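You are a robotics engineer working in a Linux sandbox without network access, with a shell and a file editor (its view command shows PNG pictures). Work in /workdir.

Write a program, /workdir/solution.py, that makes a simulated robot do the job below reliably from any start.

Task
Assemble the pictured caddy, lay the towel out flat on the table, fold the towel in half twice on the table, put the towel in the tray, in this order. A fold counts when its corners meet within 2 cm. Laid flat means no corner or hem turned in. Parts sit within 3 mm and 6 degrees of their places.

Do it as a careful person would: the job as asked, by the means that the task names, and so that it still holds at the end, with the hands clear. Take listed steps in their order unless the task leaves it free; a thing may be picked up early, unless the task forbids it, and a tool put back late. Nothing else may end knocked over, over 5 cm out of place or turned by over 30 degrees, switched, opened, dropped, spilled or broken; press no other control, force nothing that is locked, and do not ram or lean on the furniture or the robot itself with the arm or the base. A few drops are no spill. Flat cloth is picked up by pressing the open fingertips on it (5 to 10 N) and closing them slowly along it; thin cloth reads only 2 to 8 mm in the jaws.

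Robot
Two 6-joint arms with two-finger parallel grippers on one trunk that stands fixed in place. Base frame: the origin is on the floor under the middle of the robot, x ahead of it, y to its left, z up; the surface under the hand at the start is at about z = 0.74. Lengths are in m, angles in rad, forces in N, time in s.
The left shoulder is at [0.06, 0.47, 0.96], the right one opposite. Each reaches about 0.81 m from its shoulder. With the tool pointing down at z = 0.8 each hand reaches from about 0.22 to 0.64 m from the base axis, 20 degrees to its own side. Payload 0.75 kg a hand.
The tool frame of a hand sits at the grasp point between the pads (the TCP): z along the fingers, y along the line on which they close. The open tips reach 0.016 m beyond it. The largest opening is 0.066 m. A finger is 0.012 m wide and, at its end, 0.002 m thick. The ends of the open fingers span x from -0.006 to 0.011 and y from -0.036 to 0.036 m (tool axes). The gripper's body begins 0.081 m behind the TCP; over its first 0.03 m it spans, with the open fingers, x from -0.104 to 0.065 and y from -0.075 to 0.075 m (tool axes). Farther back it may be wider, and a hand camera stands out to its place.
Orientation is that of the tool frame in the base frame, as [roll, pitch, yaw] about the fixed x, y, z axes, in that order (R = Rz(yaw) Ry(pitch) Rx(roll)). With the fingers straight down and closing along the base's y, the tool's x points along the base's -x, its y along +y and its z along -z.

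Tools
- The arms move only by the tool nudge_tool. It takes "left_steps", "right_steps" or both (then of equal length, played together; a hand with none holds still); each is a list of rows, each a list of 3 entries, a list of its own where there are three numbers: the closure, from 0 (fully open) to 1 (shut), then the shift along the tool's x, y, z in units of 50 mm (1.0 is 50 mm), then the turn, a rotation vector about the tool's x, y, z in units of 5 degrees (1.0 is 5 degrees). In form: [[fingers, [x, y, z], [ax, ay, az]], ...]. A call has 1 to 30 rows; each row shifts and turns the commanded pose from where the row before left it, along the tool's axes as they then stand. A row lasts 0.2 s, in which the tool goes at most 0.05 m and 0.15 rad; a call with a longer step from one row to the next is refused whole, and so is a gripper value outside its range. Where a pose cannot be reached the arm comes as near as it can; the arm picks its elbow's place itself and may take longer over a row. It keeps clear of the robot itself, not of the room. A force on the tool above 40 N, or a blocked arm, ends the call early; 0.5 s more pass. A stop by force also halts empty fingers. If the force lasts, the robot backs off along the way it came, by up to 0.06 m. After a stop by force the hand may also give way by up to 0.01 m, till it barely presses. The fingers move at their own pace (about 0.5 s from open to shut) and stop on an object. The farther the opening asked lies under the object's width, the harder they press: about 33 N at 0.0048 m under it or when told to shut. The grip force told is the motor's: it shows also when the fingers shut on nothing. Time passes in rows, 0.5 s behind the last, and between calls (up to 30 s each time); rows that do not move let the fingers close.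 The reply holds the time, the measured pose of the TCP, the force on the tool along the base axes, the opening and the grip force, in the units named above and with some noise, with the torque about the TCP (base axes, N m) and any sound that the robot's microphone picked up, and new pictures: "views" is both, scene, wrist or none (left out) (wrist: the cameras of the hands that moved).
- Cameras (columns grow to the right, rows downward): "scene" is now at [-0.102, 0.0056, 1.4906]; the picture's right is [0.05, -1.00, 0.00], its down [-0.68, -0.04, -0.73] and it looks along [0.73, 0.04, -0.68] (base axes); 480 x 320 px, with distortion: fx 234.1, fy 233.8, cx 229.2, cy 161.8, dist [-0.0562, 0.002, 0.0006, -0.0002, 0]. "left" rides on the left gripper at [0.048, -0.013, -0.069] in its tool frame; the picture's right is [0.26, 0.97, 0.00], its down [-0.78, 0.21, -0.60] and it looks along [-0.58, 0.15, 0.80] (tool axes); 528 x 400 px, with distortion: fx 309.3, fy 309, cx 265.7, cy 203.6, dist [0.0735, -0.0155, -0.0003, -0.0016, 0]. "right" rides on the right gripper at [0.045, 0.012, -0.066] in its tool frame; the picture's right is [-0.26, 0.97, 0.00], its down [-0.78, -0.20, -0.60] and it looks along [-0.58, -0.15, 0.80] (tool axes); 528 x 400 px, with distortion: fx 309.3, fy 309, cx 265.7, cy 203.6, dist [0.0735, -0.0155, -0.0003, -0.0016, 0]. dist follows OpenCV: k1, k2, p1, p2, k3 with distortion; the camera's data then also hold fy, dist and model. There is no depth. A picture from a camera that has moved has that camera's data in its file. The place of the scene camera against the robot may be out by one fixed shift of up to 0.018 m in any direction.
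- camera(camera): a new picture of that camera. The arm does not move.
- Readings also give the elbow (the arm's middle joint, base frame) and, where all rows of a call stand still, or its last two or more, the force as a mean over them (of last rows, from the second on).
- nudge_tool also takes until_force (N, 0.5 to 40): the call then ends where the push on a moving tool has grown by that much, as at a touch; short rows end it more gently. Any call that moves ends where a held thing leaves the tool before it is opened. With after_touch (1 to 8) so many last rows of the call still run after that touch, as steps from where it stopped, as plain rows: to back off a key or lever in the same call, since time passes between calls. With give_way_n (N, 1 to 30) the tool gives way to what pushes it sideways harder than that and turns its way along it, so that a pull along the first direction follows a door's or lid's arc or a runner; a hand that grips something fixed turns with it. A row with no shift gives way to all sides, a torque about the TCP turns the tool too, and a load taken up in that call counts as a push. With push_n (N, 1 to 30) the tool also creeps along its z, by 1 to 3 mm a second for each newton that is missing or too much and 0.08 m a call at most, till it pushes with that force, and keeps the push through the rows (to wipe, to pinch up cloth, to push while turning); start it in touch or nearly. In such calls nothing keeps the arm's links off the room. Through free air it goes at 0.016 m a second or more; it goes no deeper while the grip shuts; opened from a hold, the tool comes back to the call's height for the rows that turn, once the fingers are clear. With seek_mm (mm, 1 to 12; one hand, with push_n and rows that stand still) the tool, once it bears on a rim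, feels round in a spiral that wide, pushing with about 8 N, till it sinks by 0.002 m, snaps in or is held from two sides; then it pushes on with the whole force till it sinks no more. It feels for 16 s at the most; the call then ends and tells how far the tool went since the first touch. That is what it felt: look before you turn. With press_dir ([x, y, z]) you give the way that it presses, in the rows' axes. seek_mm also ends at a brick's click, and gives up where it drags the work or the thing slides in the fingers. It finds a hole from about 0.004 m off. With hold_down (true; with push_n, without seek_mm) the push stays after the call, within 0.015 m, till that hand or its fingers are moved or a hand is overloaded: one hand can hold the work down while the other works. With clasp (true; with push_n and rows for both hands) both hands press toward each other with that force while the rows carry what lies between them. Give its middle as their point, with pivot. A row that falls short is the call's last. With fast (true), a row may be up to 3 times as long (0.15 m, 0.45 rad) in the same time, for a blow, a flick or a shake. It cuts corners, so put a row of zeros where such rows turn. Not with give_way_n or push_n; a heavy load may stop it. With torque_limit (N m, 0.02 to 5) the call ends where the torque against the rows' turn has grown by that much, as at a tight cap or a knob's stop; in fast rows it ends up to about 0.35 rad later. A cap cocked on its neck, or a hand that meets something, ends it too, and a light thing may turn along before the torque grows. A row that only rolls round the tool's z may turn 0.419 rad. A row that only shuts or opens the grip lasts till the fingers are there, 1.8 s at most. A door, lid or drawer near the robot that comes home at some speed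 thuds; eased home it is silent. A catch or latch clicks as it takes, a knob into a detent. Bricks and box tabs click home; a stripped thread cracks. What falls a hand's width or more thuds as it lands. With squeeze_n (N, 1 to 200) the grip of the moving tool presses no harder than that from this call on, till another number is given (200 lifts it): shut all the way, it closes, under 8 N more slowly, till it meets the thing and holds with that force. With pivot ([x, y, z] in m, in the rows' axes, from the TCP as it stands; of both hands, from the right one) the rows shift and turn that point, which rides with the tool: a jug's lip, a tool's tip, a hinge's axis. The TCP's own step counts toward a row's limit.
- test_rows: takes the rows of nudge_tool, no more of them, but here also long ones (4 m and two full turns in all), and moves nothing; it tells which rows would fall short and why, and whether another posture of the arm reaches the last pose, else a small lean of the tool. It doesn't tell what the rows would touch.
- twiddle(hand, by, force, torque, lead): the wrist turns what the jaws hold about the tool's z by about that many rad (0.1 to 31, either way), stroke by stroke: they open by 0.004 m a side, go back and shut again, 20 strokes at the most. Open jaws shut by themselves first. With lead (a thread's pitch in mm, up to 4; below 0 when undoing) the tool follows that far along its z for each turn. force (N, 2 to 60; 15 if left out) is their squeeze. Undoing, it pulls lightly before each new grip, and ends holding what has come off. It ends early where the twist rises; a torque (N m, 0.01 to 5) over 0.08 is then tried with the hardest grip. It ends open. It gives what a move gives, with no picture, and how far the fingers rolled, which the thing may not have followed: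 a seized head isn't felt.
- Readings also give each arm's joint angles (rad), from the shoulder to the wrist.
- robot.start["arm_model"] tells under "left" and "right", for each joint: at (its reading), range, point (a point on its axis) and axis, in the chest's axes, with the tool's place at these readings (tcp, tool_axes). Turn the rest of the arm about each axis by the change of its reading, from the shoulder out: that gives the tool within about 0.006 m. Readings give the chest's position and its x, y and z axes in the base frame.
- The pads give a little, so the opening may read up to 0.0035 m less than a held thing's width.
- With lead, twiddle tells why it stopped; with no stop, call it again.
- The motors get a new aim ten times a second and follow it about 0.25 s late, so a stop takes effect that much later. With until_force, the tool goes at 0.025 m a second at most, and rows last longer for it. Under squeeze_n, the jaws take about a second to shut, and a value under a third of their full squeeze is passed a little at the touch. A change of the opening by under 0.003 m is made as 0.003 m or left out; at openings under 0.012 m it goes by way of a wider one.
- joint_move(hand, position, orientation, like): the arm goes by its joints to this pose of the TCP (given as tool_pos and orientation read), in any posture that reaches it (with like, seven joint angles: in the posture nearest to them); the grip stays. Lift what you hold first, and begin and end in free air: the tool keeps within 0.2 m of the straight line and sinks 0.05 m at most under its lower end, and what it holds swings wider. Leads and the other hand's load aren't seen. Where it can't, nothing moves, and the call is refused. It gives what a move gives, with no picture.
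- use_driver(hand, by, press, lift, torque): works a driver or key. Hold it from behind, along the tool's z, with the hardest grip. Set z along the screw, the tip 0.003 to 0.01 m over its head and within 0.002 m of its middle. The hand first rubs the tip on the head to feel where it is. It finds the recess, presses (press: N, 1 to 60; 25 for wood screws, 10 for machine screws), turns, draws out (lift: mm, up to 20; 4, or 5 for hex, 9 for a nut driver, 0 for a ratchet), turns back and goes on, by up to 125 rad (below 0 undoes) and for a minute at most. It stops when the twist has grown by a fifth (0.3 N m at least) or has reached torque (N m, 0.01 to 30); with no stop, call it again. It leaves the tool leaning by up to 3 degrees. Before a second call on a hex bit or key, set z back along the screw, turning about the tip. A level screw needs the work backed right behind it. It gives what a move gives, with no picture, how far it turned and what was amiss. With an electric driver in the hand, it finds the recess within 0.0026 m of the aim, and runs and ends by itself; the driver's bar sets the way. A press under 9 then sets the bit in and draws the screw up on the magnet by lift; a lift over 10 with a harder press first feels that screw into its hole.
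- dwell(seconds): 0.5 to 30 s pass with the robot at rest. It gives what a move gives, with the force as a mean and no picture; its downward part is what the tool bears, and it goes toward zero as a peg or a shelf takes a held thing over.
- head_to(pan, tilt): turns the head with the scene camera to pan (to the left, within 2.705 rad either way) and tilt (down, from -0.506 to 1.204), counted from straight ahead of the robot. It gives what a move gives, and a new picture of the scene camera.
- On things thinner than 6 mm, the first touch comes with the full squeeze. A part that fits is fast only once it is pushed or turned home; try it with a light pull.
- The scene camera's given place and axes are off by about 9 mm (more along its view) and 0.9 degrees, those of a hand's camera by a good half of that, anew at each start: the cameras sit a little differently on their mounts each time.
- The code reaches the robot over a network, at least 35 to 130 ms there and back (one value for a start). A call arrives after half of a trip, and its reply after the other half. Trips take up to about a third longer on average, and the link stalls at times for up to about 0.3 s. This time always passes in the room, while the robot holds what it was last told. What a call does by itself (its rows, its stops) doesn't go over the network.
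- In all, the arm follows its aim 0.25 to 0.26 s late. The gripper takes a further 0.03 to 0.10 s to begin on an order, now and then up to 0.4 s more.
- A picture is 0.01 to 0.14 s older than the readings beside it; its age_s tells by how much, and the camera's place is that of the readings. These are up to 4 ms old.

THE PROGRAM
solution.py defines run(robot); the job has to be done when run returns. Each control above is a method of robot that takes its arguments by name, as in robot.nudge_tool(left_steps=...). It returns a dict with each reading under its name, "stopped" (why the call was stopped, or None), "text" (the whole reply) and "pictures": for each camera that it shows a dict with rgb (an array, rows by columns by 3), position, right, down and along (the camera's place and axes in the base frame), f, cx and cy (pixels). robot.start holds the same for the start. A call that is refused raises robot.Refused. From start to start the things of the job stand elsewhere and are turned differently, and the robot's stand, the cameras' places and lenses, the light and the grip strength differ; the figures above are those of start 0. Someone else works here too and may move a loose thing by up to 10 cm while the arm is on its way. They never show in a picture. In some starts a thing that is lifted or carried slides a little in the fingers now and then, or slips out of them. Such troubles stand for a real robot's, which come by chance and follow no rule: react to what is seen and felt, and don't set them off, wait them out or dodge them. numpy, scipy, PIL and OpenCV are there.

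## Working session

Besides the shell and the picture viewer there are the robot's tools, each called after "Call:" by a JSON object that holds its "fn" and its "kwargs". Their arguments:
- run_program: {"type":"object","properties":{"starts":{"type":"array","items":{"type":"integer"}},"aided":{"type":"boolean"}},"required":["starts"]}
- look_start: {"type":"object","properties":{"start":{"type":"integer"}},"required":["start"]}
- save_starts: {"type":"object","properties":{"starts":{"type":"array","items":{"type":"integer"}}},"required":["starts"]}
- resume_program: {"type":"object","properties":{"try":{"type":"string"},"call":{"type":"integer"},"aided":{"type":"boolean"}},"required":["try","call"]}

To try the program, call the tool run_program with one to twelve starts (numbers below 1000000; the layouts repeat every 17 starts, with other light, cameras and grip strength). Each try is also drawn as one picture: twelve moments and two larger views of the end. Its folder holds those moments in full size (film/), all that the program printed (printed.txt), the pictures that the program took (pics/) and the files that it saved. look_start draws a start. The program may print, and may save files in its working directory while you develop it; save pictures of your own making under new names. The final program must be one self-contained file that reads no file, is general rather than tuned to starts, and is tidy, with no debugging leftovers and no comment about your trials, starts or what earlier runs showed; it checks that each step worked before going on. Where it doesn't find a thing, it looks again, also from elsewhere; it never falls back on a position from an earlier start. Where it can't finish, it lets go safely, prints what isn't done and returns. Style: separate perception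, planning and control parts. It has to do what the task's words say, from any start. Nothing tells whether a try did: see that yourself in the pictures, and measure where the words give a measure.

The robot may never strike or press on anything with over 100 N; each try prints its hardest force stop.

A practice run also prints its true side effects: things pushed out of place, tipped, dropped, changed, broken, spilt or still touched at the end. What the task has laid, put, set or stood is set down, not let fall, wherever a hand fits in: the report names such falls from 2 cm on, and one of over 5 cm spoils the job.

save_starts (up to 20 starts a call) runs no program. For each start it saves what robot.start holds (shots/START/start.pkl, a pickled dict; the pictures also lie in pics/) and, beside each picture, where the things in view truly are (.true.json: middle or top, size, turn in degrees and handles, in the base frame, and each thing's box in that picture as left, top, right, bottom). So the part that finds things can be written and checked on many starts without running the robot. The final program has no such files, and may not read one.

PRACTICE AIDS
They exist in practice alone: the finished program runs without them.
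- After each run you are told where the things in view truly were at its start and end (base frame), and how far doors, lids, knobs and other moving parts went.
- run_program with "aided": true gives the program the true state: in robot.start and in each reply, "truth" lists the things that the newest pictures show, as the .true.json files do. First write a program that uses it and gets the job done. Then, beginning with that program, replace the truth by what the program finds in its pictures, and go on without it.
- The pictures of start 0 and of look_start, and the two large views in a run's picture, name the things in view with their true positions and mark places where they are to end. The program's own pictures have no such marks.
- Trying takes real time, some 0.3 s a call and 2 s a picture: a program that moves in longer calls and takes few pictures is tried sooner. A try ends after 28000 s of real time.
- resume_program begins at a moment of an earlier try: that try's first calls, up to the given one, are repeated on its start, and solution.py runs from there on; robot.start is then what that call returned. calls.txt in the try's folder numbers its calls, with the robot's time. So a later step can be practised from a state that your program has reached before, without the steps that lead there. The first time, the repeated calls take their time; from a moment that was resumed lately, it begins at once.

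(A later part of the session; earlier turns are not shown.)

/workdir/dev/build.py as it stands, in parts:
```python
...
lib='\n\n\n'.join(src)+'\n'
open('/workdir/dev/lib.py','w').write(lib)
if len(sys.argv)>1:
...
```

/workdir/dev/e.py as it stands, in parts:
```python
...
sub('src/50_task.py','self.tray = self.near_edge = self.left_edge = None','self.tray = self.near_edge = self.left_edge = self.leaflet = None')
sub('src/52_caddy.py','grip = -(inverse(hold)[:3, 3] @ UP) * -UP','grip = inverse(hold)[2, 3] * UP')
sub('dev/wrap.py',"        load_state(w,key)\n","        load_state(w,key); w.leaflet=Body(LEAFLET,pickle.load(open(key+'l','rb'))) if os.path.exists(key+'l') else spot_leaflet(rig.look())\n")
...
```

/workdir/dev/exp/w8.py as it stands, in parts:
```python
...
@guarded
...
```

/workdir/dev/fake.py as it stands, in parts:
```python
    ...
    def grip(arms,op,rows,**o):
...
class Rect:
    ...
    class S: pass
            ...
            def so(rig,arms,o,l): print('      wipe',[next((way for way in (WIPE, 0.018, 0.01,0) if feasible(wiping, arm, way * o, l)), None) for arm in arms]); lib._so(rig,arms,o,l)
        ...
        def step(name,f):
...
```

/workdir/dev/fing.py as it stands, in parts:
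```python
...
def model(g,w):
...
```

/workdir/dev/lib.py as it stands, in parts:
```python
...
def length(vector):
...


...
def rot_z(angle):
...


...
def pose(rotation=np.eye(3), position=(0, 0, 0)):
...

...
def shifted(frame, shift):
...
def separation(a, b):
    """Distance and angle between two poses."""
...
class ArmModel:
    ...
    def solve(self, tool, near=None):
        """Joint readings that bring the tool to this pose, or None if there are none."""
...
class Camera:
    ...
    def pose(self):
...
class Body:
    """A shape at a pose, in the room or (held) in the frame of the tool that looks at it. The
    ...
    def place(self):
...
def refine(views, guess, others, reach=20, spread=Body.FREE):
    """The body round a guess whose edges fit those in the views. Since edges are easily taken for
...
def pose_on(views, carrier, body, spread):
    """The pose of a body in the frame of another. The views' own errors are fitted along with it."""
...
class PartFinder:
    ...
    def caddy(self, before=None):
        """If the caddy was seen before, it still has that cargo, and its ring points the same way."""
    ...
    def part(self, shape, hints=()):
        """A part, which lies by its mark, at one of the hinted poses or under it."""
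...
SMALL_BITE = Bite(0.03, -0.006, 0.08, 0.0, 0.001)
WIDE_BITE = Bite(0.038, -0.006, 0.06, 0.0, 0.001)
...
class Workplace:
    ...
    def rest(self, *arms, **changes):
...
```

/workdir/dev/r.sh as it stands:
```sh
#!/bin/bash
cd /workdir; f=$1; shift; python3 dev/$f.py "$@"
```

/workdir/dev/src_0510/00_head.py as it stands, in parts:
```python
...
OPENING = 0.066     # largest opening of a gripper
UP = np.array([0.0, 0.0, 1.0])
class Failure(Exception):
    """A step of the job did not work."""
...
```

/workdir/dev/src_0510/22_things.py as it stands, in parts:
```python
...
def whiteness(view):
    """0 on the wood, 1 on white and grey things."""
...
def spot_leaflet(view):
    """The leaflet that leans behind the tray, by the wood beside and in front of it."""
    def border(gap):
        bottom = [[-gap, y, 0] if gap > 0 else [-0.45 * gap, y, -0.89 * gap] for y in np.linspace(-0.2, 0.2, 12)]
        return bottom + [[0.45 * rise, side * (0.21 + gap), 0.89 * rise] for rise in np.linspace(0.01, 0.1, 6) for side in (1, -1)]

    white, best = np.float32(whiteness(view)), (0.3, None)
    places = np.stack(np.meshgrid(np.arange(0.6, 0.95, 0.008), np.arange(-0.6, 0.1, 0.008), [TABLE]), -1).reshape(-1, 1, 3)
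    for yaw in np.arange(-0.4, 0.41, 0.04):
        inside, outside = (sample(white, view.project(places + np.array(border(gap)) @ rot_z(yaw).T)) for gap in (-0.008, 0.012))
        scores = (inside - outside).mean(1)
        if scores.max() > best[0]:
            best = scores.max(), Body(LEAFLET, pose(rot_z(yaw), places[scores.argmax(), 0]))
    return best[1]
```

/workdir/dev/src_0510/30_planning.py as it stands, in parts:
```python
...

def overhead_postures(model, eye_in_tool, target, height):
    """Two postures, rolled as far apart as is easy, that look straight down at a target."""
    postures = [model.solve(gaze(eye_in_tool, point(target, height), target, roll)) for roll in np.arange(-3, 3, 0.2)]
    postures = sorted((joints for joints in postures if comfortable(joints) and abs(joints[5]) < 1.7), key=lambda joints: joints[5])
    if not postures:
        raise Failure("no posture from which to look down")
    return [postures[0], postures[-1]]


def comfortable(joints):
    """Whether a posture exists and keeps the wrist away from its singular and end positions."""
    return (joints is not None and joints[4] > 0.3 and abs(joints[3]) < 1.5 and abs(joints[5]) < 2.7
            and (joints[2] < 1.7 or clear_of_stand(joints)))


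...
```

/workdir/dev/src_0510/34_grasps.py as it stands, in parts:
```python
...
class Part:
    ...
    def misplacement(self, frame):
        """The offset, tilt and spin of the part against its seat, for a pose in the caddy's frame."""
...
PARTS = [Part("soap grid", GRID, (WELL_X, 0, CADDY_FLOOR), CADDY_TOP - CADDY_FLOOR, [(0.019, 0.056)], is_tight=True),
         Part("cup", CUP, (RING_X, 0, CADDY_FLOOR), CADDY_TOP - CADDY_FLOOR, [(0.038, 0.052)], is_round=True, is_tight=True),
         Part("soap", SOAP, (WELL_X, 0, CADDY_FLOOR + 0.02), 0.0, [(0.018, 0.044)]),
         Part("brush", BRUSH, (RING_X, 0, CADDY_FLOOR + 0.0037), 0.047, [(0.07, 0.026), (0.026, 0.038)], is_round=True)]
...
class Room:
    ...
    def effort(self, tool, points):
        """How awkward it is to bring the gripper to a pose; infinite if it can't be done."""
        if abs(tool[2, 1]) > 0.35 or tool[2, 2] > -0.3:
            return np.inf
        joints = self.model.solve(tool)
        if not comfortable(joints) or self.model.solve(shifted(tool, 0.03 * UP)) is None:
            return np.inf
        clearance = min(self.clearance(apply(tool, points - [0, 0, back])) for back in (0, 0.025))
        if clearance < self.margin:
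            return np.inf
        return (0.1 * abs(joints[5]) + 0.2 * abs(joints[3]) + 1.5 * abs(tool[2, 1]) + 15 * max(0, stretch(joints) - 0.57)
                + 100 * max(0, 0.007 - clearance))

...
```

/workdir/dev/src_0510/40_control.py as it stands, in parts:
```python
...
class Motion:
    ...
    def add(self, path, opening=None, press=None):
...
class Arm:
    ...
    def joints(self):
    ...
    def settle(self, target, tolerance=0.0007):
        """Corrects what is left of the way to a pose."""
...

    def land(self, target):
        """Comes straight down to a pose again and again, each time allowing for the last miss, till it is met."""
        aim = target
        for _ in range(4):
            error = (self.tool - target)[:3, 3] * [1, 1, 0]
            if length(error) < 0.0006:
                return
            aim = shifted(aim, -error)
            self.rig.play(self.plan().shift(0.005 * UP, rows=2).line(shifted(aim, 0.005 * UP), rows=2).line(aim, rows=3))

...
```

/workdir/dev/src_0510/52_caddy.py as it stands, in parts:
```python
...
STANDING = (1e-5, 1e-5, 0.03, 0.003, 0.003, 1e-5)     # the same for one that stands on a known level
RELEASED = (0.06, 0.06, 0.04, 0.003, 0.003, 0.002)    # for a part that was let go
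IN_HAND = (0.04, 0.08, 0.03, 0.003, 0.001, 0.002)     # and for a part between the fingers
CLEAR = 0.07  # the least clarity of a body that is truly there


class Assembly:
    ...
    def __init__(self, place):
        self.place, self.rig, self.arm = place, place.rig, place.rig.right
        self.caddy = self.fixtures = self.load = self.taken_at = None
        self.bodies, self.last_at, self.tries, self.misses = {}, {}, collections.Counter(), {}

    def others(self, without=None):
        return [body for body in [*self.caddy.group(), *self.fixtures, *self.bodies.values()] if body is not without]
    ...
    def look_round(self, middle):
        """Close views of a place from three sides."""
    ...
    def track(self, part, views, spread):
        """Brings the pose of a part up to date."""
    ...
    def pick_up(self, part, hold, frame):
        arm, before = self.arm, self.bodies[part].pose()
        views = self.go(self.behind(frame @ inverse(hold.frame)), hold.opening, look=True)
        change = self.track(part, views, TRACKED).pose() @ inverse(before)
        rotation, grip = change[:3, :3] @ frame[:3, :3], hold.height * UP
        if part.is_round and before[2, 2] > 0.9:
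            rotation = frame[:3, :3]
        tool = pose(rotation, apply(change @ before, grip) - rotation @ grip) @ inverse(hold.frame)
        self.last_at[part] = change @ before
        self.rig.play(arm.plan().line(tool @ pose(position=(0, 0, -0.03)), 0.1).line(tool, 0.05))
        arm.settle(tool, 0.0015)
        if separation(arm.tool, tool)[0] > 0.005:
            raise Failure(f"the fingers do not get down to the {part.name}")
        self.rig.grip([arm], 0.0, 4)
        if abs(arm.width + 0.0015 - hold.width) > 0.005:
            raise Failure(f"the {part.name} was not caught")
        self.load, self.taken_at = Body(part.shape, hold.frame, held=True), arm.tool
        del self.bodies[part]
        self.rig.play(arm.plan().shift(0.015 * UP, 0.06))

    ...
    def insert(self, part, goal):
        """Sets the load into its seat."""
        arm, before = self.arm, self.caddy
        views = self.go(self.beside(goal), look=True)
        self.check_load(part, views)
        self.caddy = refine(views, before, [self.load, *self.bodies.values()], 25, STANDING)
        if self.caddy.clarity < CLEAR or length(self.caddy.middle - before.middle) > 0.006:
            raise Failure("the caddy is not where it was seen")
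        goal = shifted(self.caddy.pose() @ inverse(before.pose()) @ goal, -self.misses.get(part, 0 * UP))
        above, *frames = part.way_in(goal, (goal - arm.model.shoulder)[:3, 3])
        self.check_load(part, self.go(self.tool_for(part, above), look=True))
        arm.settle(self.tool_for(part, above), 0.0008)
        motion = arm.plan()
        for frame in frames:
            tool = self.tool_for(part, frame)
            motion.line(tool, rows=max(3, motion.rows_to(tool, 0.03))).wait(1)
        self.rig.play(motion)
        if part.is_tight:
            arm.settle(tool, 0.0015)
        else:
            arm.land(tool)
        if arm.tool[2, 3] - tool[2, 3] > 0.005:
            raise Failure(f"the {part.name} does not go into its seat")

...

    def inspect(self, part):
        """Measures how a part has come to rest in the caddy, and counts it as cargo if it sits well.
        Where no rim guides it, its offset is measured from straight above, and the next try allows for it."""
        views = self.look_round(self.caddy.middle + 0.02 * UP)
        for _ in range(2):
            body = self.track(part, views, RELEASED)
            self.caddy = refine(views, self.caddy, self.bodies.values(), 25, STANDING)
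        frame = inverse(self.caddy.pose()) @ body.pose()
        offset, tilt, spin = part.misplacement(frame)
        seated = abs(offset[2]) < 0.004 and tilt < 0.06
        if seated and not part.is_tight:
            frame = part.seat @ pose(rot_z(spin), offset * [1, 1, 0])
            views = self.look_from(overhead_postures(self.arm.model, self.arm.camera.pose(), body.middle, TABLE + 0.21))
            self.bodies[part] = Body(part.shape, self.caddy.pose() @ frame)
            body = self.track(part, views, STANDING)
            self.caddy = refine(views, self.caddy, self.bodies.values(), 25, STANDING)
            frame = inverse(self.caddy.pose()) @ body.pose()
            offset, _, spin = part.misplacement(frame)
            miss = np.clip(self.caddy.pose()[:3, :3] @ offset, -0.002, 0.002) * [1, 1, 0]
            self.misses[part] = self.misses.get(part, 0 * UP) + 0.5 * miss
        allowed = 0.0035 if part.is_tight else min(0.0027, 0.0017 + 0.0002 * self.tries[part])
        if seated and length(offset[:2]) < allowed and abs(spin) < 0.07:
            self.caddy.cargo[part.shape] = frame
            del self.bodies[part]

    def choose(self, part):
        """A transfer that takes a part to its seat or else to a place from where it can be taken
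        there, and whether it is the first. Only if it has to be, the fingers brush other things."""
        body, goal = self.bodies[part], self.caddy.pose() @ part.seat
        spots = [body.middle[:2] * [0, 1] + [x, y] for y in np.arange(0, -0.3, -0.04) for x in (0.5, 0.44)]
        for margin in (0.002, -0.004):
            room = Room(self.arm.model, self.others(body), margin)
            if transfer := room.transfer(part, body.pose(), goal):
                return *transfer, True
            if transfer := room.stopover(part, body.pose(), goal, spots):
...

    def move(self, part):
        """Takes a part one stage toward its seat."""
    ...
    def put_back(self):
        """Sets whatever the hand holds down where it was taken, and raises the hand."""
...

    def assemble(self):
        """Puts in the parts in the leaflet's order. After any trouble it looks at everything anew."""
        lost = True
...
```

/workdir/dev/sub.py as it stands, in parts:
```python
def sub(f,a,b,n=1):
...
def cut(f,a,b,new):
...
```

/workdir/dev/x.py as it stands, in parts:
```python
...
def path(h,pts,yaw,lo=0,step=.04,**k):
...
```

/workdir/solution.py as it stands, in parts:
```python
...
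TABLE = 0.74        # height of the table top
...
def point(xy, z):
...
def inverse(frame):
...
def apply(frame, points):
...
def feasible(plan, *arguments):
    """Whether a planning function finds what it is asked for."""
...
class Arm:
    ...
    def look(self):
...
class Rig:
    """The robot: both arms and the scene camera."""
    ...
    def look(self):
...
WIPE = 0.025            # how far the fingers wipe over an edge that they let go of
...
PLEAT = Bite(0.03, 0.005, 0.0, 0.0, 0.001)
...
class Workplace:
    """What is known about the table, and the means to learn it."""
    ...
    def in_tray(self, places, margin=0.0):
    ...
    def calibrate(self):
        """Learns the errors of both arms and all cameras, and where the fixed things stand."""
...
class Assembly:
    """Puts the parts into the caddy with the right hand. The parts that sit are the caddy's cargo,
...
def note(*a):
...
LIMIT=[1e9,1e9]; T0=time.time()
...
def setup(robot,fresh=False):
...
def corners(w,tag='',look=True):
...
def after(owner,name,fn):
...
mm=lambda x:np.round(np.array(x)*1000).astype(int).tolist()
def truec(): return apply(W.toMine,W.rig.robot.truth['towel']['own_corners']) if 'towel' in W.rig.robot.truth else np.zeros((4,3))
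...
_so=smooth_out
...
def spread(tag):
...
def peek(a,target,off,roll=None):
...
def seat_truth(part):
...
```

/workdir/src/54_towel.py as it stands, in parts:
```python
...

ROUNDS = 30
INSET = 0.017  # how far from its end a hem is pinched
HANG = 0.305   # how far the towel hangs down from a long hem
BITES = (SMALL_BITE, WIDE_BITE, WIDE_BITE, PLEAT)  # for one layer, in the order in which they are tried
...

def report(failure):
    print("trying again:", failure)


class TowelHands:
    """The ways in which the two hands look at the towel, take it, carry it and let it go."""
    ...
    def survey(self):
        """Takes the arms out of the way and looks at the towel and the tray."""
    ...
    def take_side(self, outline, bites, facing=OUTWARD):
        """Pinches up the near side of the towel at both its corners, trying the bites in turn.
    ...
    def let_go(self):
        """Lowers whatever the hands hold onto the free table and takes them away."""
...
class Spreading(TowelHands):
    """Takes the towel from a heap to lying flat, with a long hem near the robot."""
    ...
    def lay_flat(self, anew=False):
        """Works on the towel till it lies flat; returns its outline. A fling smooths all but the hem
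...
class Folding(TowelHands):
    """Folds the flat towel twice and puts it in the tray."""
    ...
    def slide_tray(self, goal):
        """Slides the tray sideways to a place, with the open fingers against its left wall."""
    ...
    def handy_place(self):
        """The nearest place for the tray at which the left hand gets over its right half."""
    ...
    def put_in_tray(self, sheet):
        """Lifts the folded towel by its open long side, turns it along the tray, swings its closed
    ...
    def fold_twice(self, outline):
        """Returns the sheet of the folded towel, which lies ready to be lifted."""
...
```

View /workdir/view/a.png

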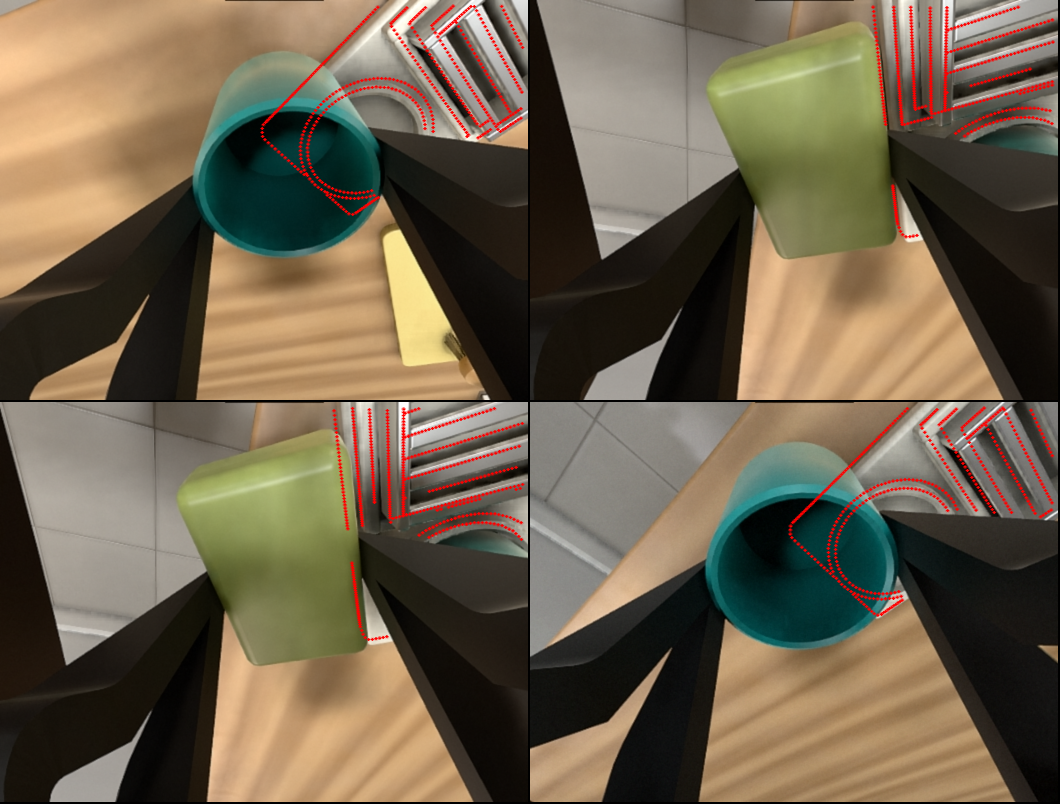

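```bash
cd /workdir; cat > /tmp/e5.py <<'E'
import sys; sys.path.insert(0,'/workdir/dev')
from sub import *
f='src/40_control.py'
sub(f,'''    def land(self, target):
        """Comes straight down to a pose again and again, each time allowing for the last miss, till it is met."""
        aim = target
        for _ in range(4):
            error = (self.tool - target)[:3, 3] * [1, 1, 0]
            if length(error) < 0.0006:
                return
            aim = shifted(aim, -error)
''','''    def land(self, target, tolerance=0.0006, axes=(1, 1, 0)):
        """Comes straight down to a pose again and again, each time allowing for the last miss along
        some axes, till it is met."""
        aim = target
        for _ in range(4):
            error = (self.tool - target)[:3, 3] * axes
            if length(error) < tolerance:
                return
            aim = shifted(aim, -np.clip(error, -0.004, 0.004))
''')
f='src/34_grasps.py'
sub(f,'if not comfortable(joints) or self.model.solve(shifted(tool, 0.03 * UP)) is None:','if not comfortable(joints) or joints[4] > 1.98 or self.model.solve(shifted(tool, 0.03 * UP)) is None:')
f='src/22_things.py'
sub(f,'np.float32(whiteness(view)), (0.3, None)','np.float32(whiteness(view)), (-np.inf, None)')
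f='src/30_planning.py'
cut(f,'def overhead_postures(','def comfortable(','')
f='src/52_caddy.py'
sub(f,'''        arm.settle(tool, 0.0015)
        if separation(arm.tool, tool)[0] > 0.005:''','''        arm.land(tool, 0.0025, (1, 1, 0.6))
        if separation(arm.tool, tool)[0] > 0.007:''')
sub(f,'if self.caddy.clarity < CLEAR or length(self.caddy.middle','if self.caddy.clarity < 0.8 * CLEAR or length(self.caddy.middle')
cut(f,'    def inspect(self, part):','    def choose(','''    def judge(self, part, views):
        """Measures how a part lies on the caddy, and counts it as cargo if it sits well. Where no rim
        guides it, the next try allows for its offset."""
        frame = pose_on(views, self.caddy.loose(STANDING), self.track(part, views, RELEASED), RELEASED)
        offset, tilt, spin = part.misplacement(frame)
        seated = abs(offset[2]) < 0.004 and tilt < 0.07
        allowed = 0.0035 if part.is_tight else min(0.0027, 0.0015 + 0.0002 * self.tries[part])
        if seated and length(offset[:2]) < allowed + 0.0007 * (part in self.passed) and abs(spin) < 0.07:
            self.caddy.cargo[part.shape] = part.seat @ pose(rot_z(spin), offset * [1, 1, 0])
            self.passed.add(part)
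            del self.bodies[part]
        elif seated and not part.is_tight:
            miss = np.clip(self.caddy.pose()[:3, :3] @ offset, -0.003, 0.003) * [1, 1, 0]
            self.misses[part] = self.misses.get(part, 0 * UP) + 0.6 * miss

    def inspect(self, part):
        """Looks at a part that has been let go in the caddy, and at those that it may have shifted."""
        views, loose = self.look_round(self.caddy.middle + 0.02 * UP), [each for each in self.passed if not each.is_tight]
        for _ in range(2):
            self.track(part, views, RELEASED)
            self.caddy = refine(views, self.caddy, self.bodies.values(), 25, STANDING)
        self.judge(part, views)
        for other in loose:
            if other is not part and other.shape in self.caddy.cargo:
                self.bodies[other] = Body(other.shape, self.caddy.pose() @ self.caddy.cargo.pop(other.shape))
                self.judge(other, views)

''')
sub(f,'''collections.Counter(), {}
''','''collections.Counter(), {}
        self.passed = set()
''')
cut(f,'    def assemble(self):',None,'''    def missing(self):
        return [part for part in PARTS if not self.caddy or part.shape not in self.caddy.cargo]

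    def assemble(self):
        """Puts in the parts in the leaflet's order. After any trouble it looks at everything anew."""
        lost, surveys = True, 0
        for _ in range(MOVES):
            try:
                if lost:
                    self.put_back()
                    self.survey(0.5 * (surveys > 0) * (-1)**surveys)
                    lost, surveys = False, surveys + 1
                self.move(self.missing()[0])
            except Failure as failure:
                lost = True
                report(failure)
            if not self.missing():
                break
        self.put_back()
        self.place.rest(self.arm, opening=OPENING)
        if self.missing():
            raise Failure(f"the {self.missing()[0].name} could not be put in its place")
''')
sub(f,'''CLEAR = 0.07  # the least clarity of a body that is truly there
''','''CLEAR = 0.07  # the least clarity of a body that is truly there
MOVES = 26    # the most moves that are spent on the parts
''')
f='src/54_towel.py'
sub(f,'''def report(failure):
    print("trying again:", failure)


''','')
E
python3 /tmp/e5.py; cat src/00_head.py; grep -n "def report" src/*; cat dev/build.py; grep -n "report" dev/*.py dev/exp/c2.py | head
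```

```text
"""Assemble the sink caddy, lay the towel flat, fold it twice and put it in the tray.

The program has five parts: geometry, perception, planning, control and the task itself.
All poses are 4 x 4 matrices in the base frame; lengths are in m, angles in rad.
"""
import collections
import contextlib
import itertools

import cv2
import numpy as np
from scipy.ndimage import gaussian_filter1d, minimum_filter1d
from scipy.spatial.transform import Rotation

TABLE = 0.74        # height of the table top
FINGER_TIP = 0.016  # from the TCP to the ends of the fingers
OPENING = 0.066     # largest opening of a gripper
UP = np.array([0.0, 0.0, 1.0])


class Failure(Exception):
    """A step of the job did not work."""


class Stopped(Failure):
    """A move ended early."""
# build.py final  -> solution.py from src/ ; build.py NAME -> library + dev/exp/NAME.py (dev wrapper)
import sys,glob
src=[open(f).read().strip('\n') for f in sorted(glob.glob('/workdir/src/*.py'))]
lib='\n\n\n'.join(src)+'\n'
open('/workdir/dev/lib.py','w').write(lib)
if len(sys.argv)>1:
    if sys.argv[1]=='final': open('/workdir/solution.py','w').write(lib)
    else:
        open('/workdir/solution.py','w').write(lib+'\n\n'+open('/workdir/dev/wrap.py').read()+'\n'+open('/workdir/dev/tw.py').read()+'\n'+open('/workdir/dev/ex.py').read()+'\n'+open('/workdir/dev/cw.py').read()+'\n'+open(f'/workdir/dev/exp/{sys.argv[1]}.py').read())
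dev/lib.py:280:    """The camera's pose as the robot reports it."""
dev/lib.py:2226:                    report(failure)
dev/lib.py:2255:def report(failure):
dev/lib.py:2590:                report(failure)
dev/lib.py:2715:                report(failure)
dev/tw.py:16:def report(f): note('RETRY #',W.rig.robot.n,f,'<-',' '.join(x.name for x in traceback.extract_tb(f.__traceback__) if x.name!='new'))
```

```bash
cd /workdir; cat >> src/00_head.py <<'E'


def report(failure):
    print("trying again:", failure)
E
cat dev/ex.py; cat dev/fake.py
```

```text
def tc(w): w.rig.look(); return apply(w.toMine,w.rig.robot.truth['towel']['own_corners'])
def slide(rig,moves,z,press=0,speed=.04):
    ms=[]; P={}
    for a,(p,q,ax) in moves.items():
        P[a]=T=pinch_pose(a.model,[(cost,p,way) for cost,way in swerves(ax,1.2)],TABLE+z)
        ms.append(a.plan().goto(shifted(T,.04*UP),opening=0.0).line(T,.05).wait(1,press=press).wait(1))
    rig.play(*ms)
    note('   down',[(mm(a.tips-[0,0,TABLE]),float(a.read('mean force')[2])) for a in moves])
    rig.play(*[a.plan().line(shifted(P[a],point(q-p,0)),speed) for a,(p,q,ax) in moves.items()])
    note('   end',[(mm(a.tips-[0,0,TABLE]),float(a.read('ft_force')[2])) for a in moves])
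    rig.play(*[a.plan().wait(1,press=0).shift(.06*UP,opening=.03) for a in moves])
def peek(a,target,off,roll=None):
    for r in ([roll] if roll is not None else [0,.5,-.5,1,-1,1.5,-1.5,2,-2]):
        T=gaze(a.camera.pose(),target+off,target,r)
        if comfortable(a.model.solve(T)): return a.rig.play(a.plan().goto(T,opening=a.opening and OPENING),look=True)[0]
    note('no peek')
# kinematic dry run: a robot that reaches every command exactly, to test planning code without the simulator
from d import *
import lib
OLD=Arm.joints,Arm.width,Arm.read
def dry(run,call=None):
    Arm.joints,Arm.width,Arm.read=OLD
    rig,V,T=load(run); w=rig.w; J={a:resting_posture(a.side) for a in (rig.left,rig.right)}
    Arm.joints=property(lambda s:J[s]); Arm.width=property(lambda s:max(.002,s.opening)); Arm.read=lambda s,n:np.array([0,0,20.])
    def play(*ms,look=False,**o):
        for m in ms:
            Q=np.array([s[0] for s in m.steps]); jump=np.abs(np.diff(Q,axis=0)).max()
            if jump>(.6 if o.get('fast') else .3): print('   jump',m.arm.side,round(jump,2),(i:=np.abs(np.diff(Q,axis=0)).max(1).argmax()),len(Q),Q[i].round(2),Q[i+1].round(2),fingertips(m.arm.model.tool(Q[i])))
            J[m.arm],m.arm.opening,m.arm.press=m.steps[-1]
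        rig.time+=max(len(m.steps) for m in ms)*.2+1
        return [None]*len(ms)
    def grip(arms,op,rows,**o):
        for a in arms: a.opening=op
    rig.play=play; rig.grip=grip; rig.time=0; rig.J=J; rig.look=lambda:None
    return rig,w
class Rect:
    "stands for an outline: a rectangle"
    def __init__(s,c): s.c=np.array(c)[:,:2]; s.poly=np.float32(s.c*1000)
    def border(s,inner,inward):
        P=inner[:2]+np.arange(.02,-.07,-.001)[:,None]*heading(inward)[:2]; k=[i for i,p in enumerate(P) if cv2.pointPolygonTest(s.poly,tuple(p*1000),False)>0]
        return P[k[-1]] if k else inner[:2]
    def corner(s,near,*a): return s.c[np.linalg.norm(s.c-near[:2],axis=1).argmin()]
    def edge(s,m,o,*a): return m[:2],heading(o+np.pi/2)[:2]
def sheet(lane,a0,a1,c0,c1):
    class S: pass
    s=S(); s.corners=np.array([lane.at(*p)[:2] for p in ((a0,c1),(a0,c0),(a1,c0),(a1,c1))]); s.yaw=lane.yaw; s.sides=np.array([c1-c0,a1-a0]*2); s.outline=Rect(s.corners); return s
def rect(lane,a0,c0,deep,wide,yaw=0):
    s=sheet(lane,0,deep,0,wide); o=lane.at(a0,c0)[:2]; s.corners=o+(s.corners-lane.at(0,0)[:2])@rot_z(yaw)[:2,:2].T; s.yaw+=yaw; s.outline=Rect(s.corners); return s
if __name__=='__main__':
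    for n in (sys.argv[1:] or (0,1,2,3,4,5,8,16)):
        rig,w=dry(sorted(glob.glob(f'/workdir/runs/0[2-4]?_start{n}'))[-1].split('/')[-1]); S=Spreading(w); F=Folding(w); L,R=rig.left,rig.right; lane=S.lane; print('==',n)
        cur=[None]; Arm.width=property(lambda s:max(.0045,s.opening))
        def closely(s,poses):
            rig.play(*[a.plan().swing(backed_off(a.model,T,.12),.25,opening=OPENING) for a,T in poses.items()]); return [cur[0]]*len(poses)
        TowelHands.look_closely=closely; lib.Outline=lambda *a:type('O',(),{'far_corners':lambda s,g,y:g+[0,.02]})(); TowelHands.outline=TowelHands.survey=lambda s:cur[0]
        lib.Hem=lambda o,y:type('H',(),{'corners':o.c[:2].copy()})
        if not hasattr(lib,'_so'):
            lib._so=lib.smooth_out
            def so(rig,arms,o,l): print('      wipe',[next((way for way in (WIPE, 0.018, 0.01,0) if feasible(wiping, arm, way * o, l)), None) for arm in arms]); lib._so(rig,arms,o,l)
            lib.smooth_out=so
        def step(name,f):
            t=rig.time
            try: f(); print('  ',name,'ok',round(rig.time-t),[(lane.local(a.tips).round(3).tolist(),round(np.degrees(np.arccos(min(1,-a.tool[2,2]))))) for a in (L,R)])
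            except Failure as e: print('  ',name,'FAIL',e)
        def rest():
            w.rest(L,R); L.opening=R.opening=OPENING
        s=sheet(lane,.06,.3,0,.468); cur[0]=s.outline
        if 0: step('side',lambda:S.take_side(s.outline,[PLEAT])); step('fling',lambda:S.fling_flat(S.hang())); rest()
        if 0: S.take_side(s.outline,[PLEAT]); step('hem',lambda:S.turn_hem_in(S.hang())); rest()
        step('slide',lambda:S.slide_corner(L,lane.at(.004,.49))); rest(); step('slideR',lambda:S.slide_corner(R,lane.at(.004,0))); rest()
        for a in (R,): rig.play(a.plan().swing(a.plan().reach(point(w.tray.place,TABLE+.03)+[-.08,.07,0],pointing_down(0)),opening=0)); step('laydown',lambda:S.lay_down(a)); rest()
        s=sheet(lane,.045,.375,0,.468); cur[0]=s.outline; step('fold1',lambda:F.fold_sheet(s)); rest()
        s=sheet(lane,.035,.2,0,.468); step('turn',lambda:F.turn_strip(s))
        c=lane.local(R.tips)[1]-.047
        rest(); s=rect(lane,.05,c,.468,.165,.15); cur[0]=s.outline; step('fold2',lambda:F.fold_strip(s))
        far=lane.local(R.tips)[0]; s=sheet(lane,far-.234,far,c,c+.165); rest(); step('packet',lambda:F.turn_packet(s)); rest()
        c=max(.1,.085-lane.frame[1,3])-.07; s=sheet(lane,.04,.21,c,c+.235); cur[0]=s.outline; home=w.tray.place; g=F.handy_place(); print('    shift',(g-home).round(3),'gap',s.corners[1,1]-g[1]-.12)
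        def moved(s): rest(); w.tray=Body(TRAY,pose(rot_z(w.tray.yaw),G[0]))
        G=[g]; Folding.survey=moved; step('trayL',lambda:F.slide_tray(g)); G=[home]; step('trayR',lambda:F.slide_tray(home)); G=[g]; F.slide_tray(g); del Folding.survey
        step('tray',lambda:F.put_in_tray(s)); print('     in tray',[apply(inverse(w.tray.pose()),a.tips).round(3) for a in (L,R)]); rest()
```

```bash
cd /workdir; cat > src/60_run.py <<'E'
# ======================================================================================
# The whole job
# ======================================================================================

def put_towel_away(place):
    """Lays the towel flat, folds it and puts it in the tray; starts over if it comes undone."""
    spreading, folding = Spreading(place), Folding(place)
    for attempt in range(ATTEMPTS):
        outline = spreading.lay_flat(anew=attempt > 0)
        try:
            return folding.stow(folding.fold_twice(outline))
        except Failure as failure:
            report(failure)
            folding.let_go()
    raise Failure("the towel could not be folded and put in the tray")


def run(robot):
    place = Workplace(Rig(robot))
    try:
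        place.calibrate()
        Assembly(place).assemble()
        put_towel_away(place)
    except Failure as failure:
        print("not done:", failure)
    else:
        print("done")
E
cat > /tmp/e6.py <<'E'
import sys; sys.path.insert(0,'/workdir/dev')
from sub import *
f='src/54_towel.py'
sub(f,'ROUNDS = 30\n','ATTEMPTS = 5   # the most times that the towel is laid flat\nROUNDS = 30    # and the most moves that are spent on it each time\n')
open('/workdir/'+f,'a').write('''
    def stow(self, sheet):
        """Puts the folded towel in the tray, which is slid nearer for that if need be, and back again."""
        home = self.place.tray.place
        try:
            self.slide_tray(self.handy_place())
            self.put_in_tray(sheet)
        except Failure as failure:
            report(failure)
            self.let_go()
        self.survey()
        self.slide_tray(home)
        if not self.place.in_tray(self.survey().contour, -0.005).all():
            raise Failure("the towel does not lie in the tray")
''')
f='dev/fake.py'
sub(f,"def so(rig,arms,o,l): print('      wipe',[next((way for way in (WIPE, 0.018, 0.01,0) if feasible(wiping, arm, way * o, l)), None) for arm in arms]); lib._so(rig,arms,o,l)","def so(rig,arms,o): print('      wipe',[next((way for way in (WIPE, 0.018, 0.01,0) if feasible(wiping, arm, way * o)), None) for arm in arms]); lib._so(rig,arms,o)")
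sub(f,"if 0: step('side',lambda:S.take_side(s.outline,[PLEAT]))","step('side',lambda:S.take_side(s.outline,BITES))")
sub(f,"if 0: S.take_side(s.outline,[PLEAT])","S.take_side(s.outline,BITES)")
E
python3 /tmp/e6.py; cat > dev/exp/w9.py <<'E'
def over(arm,target,off):
    with contextlib.suppress(Failure): W.rig.grip([arm],OPENING,1); peek(arm,point(target,TABLE),np.array(off))
after(Folding,'slide_tray',lambda r,s,g:note('  tray at',mm(s.place.tray.place),round(s.place.tray.yaw,2),'goal',mm(g)))
def _closeups(r,s,sh,step,size):
    if step.__name__.startswith('fold'):
        for c in r.corners[2:]: over(s.left,c+.25*(r.corners.mean(0)-c)*(step.__name__=='fold_strip')+.1*(r.corners.mean(0)-c),[-.04,0,.22]); note('  closeup #',W.rig.robot.n,step.__name__)
        W.rest(s.left)
after(Folding,'advance',_closeups)
def _tray(r,s,sh):
    W.rest(*s.arms); corners(W,'tray'); spread('TRAY'); note('  local',mm(apply(inverse(W.tray.pose()),truec())))
    over(s.right,W.tray.place,[-.06,-.03,.32]); over(s.right,W.tray.place+[0,.04,0],[0,-.1,.24]); W.rest(*s.arms)
after(Folding,'put_in_tray',_tray)
after(Spreading,'lay_flat',lambda r,s,**k:spread('FLAT'))
CADDY_STARTS=(5,7,9,11,12,13,14,17,19,20,21,27)
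@guarded
def run(robot):
    global BITES
    rig,w=setup(robot); note('began',time.strftime('%H:%M:%S'))
    if w.number in CADDY_STARTS:
        LIMIT[:]=700,1000; Assembly(w).assemble(); rig.look(); note('END',*[p.name+' '+seat_truth(p) for p in PARTS]); return
    LIMIT[1]=3200
    if w.number%4 in (2,3): BITES=(WIDE_BITE,SMALL_BITE,WIDE_BITE,PLEAT)
    note('variant',BITES[0])
    put_towel_away(w); spread('END')
E
sed -n '/^def truec/,$p' dev/exp/w8.py >> dev/exp/w9.py; python3 dev/build.py w9; python3 -m pyflakes solution.py 2>/dev/null | head; dev/r.sh fake 1 15 2>&1 | tail -50; dev/r.sh t79 | tail -12
```

```text
== 1
   side ok 10 [([0.069, 0.451], 7), ([0.069, 0.017], 10)]
      wipe [0.025, 0.025]
   fling ok 16 [([0.045, 0.45], 0), ([0.045, 0.018], 11)]
   hem ok 13 [([0.26, 0.45], 0), ([0.26, 0.018], 40)]
   slide ok 9 [([0.08, 0.432], 0), ([-0.093, -0.595], 15)]
   slideR ok 11 [([0.08, 0.035], 0), ([-0.093, -0.595], 15)]
   laydown ok 11 [([-0.089, 0.522], 19), ([0.08, 0.09], 26)]
      wipe [0.025, 0.025]
   fold1 ok 22 [([0.201, 0.471], 0), ([0.201, 0.037], 43)]
   turn ok 15 [([0.42, 0.097], 53), ([0.045, 0.047], 11)]
      wipe [0.025, 0.01]
   fold2 ok 27 [([0.244, 0.173], 0), ([0.229, 0.051], 46)]
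   packet ok 16 [([0.195, 0.216], 0), ([0.075, 0.1], 29)]
    shift [-0.001  0.01   0.   ] gap 0.07856675256854989
   trayL ok 0 [([-0.089, 0.522], 19), ([-0.093, -0.595], 15)]
   trayR ok 0 [([-0.089, 0.522], 19), ([-0.093, -0.595], 15)]
   jump left 0.43 0 11 [-0.64  0.34  2.26  0.56  0.37  0.33] [-0.58  0.32  2.17  0.17  0.5   0.76] [0.37  0.282 0.758]
      wipe [0.025, 0.025]
   tray ok 30 [([0.125, -0.119], 29), ([0.308, -0.076], 31)]
     in tray [array([-0.106,  0.085,  0.064]), array([0.082, 0.085, 0.064])]
== 15
   side ok 10 [([0.07, 0.451], 7), ([0.069, 0.017], 5)]
      wipe [0.025, 0.025]
   fling ok 16 [([0.045, 0.45], 0), ([0.045, 0.018], 0)]
   hem ok 13 [([0.26, 0.45], 0), ([0.26, 0.018], 2)]
   slide ok 9 [([0.08, 0.435], 0), ([-0.048, -0.451], 17)]
   slideR ok 11 [([0.08, 0.035], 9), ([-0.048, -0.451], 17)]
   laydown ok 11 [([-0.035, 0.654], 15), ([0.08, 0.09], 0)]
      wipe [0.025, 0.025]
   fold1 ok 21 [([0.201, 0.471], 0), ([0.201, 0.037], 0)]
   turn ok 15 [([0.47, 0.257], 45), ([0.095, 0.207], 14)]
      wipe [0.025, 0.025]
   fold2 ok 26 [([0.268, 0.33], 0), ([0.268, 0.21], 50)]
   packet ok 15 [([0.195, 0.318], 0), ([0.075, 0.202], 29)]
    shift [-0.01  0.1   0.  ] gap 0.09282226611209929
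   trayL ok 15 [([-0.035, 0.654], 15), ([-0.048, -0.451], 17)]
   trayR ok 15 [([-0.035, 0.654], 15), ([-0.048, -0.451], 17)]
   jump left 0.3 0 12 [-0.96  0.39  2.19  0.6   0.54 -0.15] [-0.89  0.34  2.17  0.42  0.55  0.15] [0.313 0.238 0.758]
      wipe [0.025, 0.025]
   tray ok 29 [([0.154, 0.017], 28), ([0.343, -0.009], 15)]
     in tray [array([-0.108,  0.085,  0.064]), array([0.084, 0.085, 0.064])]
 [ 0.663  0.739 -0.119  0.762]
 [ 0.     0.     0.     1.   ]]
True [[-0.362  0.     0.932 -0.062]
 [ 0.     1.     0.     0.   ]
 [-0.932  0.    -0.362  0.033]
 [ 0.     0.     0.     1.   ]]
0 [-0.077  0.872  1.453 -0.277  1.97  -0.169]
0.03 [-0.077  0.803  1.468 -0.284  2.022 -0.185]
0.052 [-0.077  0.756  1.473 -0.291  2.062 -0.199]
0.07 [-0.077  0.719  1.473 -0.297  2.098 -0.211]
0.1 None
[-0.077  0.719  1.473 -0.297  2.098 -0.211]
```

```bash
cd /workdir && ls runs | tail -5 && wc -l src/* solution.py && cat dev/exp/w9.py
```

```text
050_start20
050_start22
050_start24
050_start25
050_start27
    30 src/00_head.py
   170 src/10_geometry.py
   419 src/20_fit.py
   146 src/22_things.py
   144 src/23_parts.py
   235 src/24_cloth.py
   153 src/30_planning.py
    31 src/32_lane.py
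   148 src/34_grasps.py
   253 src/40_control.py
   123 src/42_cloth.py
    91 src/50_task.py
   267 src/52_caddy.py
   507 src/54_towel.py
    27 src/60_run.py
  2937 solution.py
  5681 total
def over(arm,target,off):
    with contextlib.suppress(Failure): W.rig.grip([arm],OPENING,1); peek(arm,point(target,TABLE),np.array(off))
after(Folding,'slide_tray',lambda r,s,g:note('  tray at',mm(s.place.tray.place),round(s.place.tray.yaw,2),'goal',mm(g)))
def _closeups(r,s,sh,step,size):
    if step.__name__.startswith('fold'):
        for c in r.corners[2:]: over(s.left,c+.25*(r.corners.mean(0)-c)*(step.__name__=='fold_strip')+.1*(r.corners.mean(0)-c),[-.04,0,.22]); note('  closeup #',W.rig.robot.n,step.__name__)
        W.rest(s.left)
after(Folding,'advance',_closeups)
def _tray(r,s,sh):
    W.rest(*s.arms); corners(W,'tray'); spread('TRAY'); note('  local',mm(apply(inverse(W.tray.pose()),truec())))
    over(s.right,W.tray.place,[-.06,-.03,.32]); over(s.right,W.tray.place+[0,.04,0],[0,-.1,.24]); W.rest(*s.arms)
after(Folding,'put_in_tray',_tray)
after(Spreading,'lay_flat',lambda r,s,**k:spread('FLAT'))
CADDY_STARTS=(5,7,9,11,12,13,14,17,19,20,21,27)
@guarded
def run(robot):
    global BITES
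    rig,w=setup(robot); note('began',time.strftime('%H:%M:%S'))
    if w.number in CADDY_STARTS:
        LIMIT[:]=700,1000; Assembly(w).assemble(); rig.look(); note('END',*[p.name+' '+seat_truth(p) for p in PARTS]); return
    LIMIT[1]=3200
    if w.number%4 in (2,3): BITES=(WIDE_BITE,SMALL_BITE,WIDE_BITE,PLEAT)
    note('variant',BITES[0])
    put_towel_away(w); spread('END')
```

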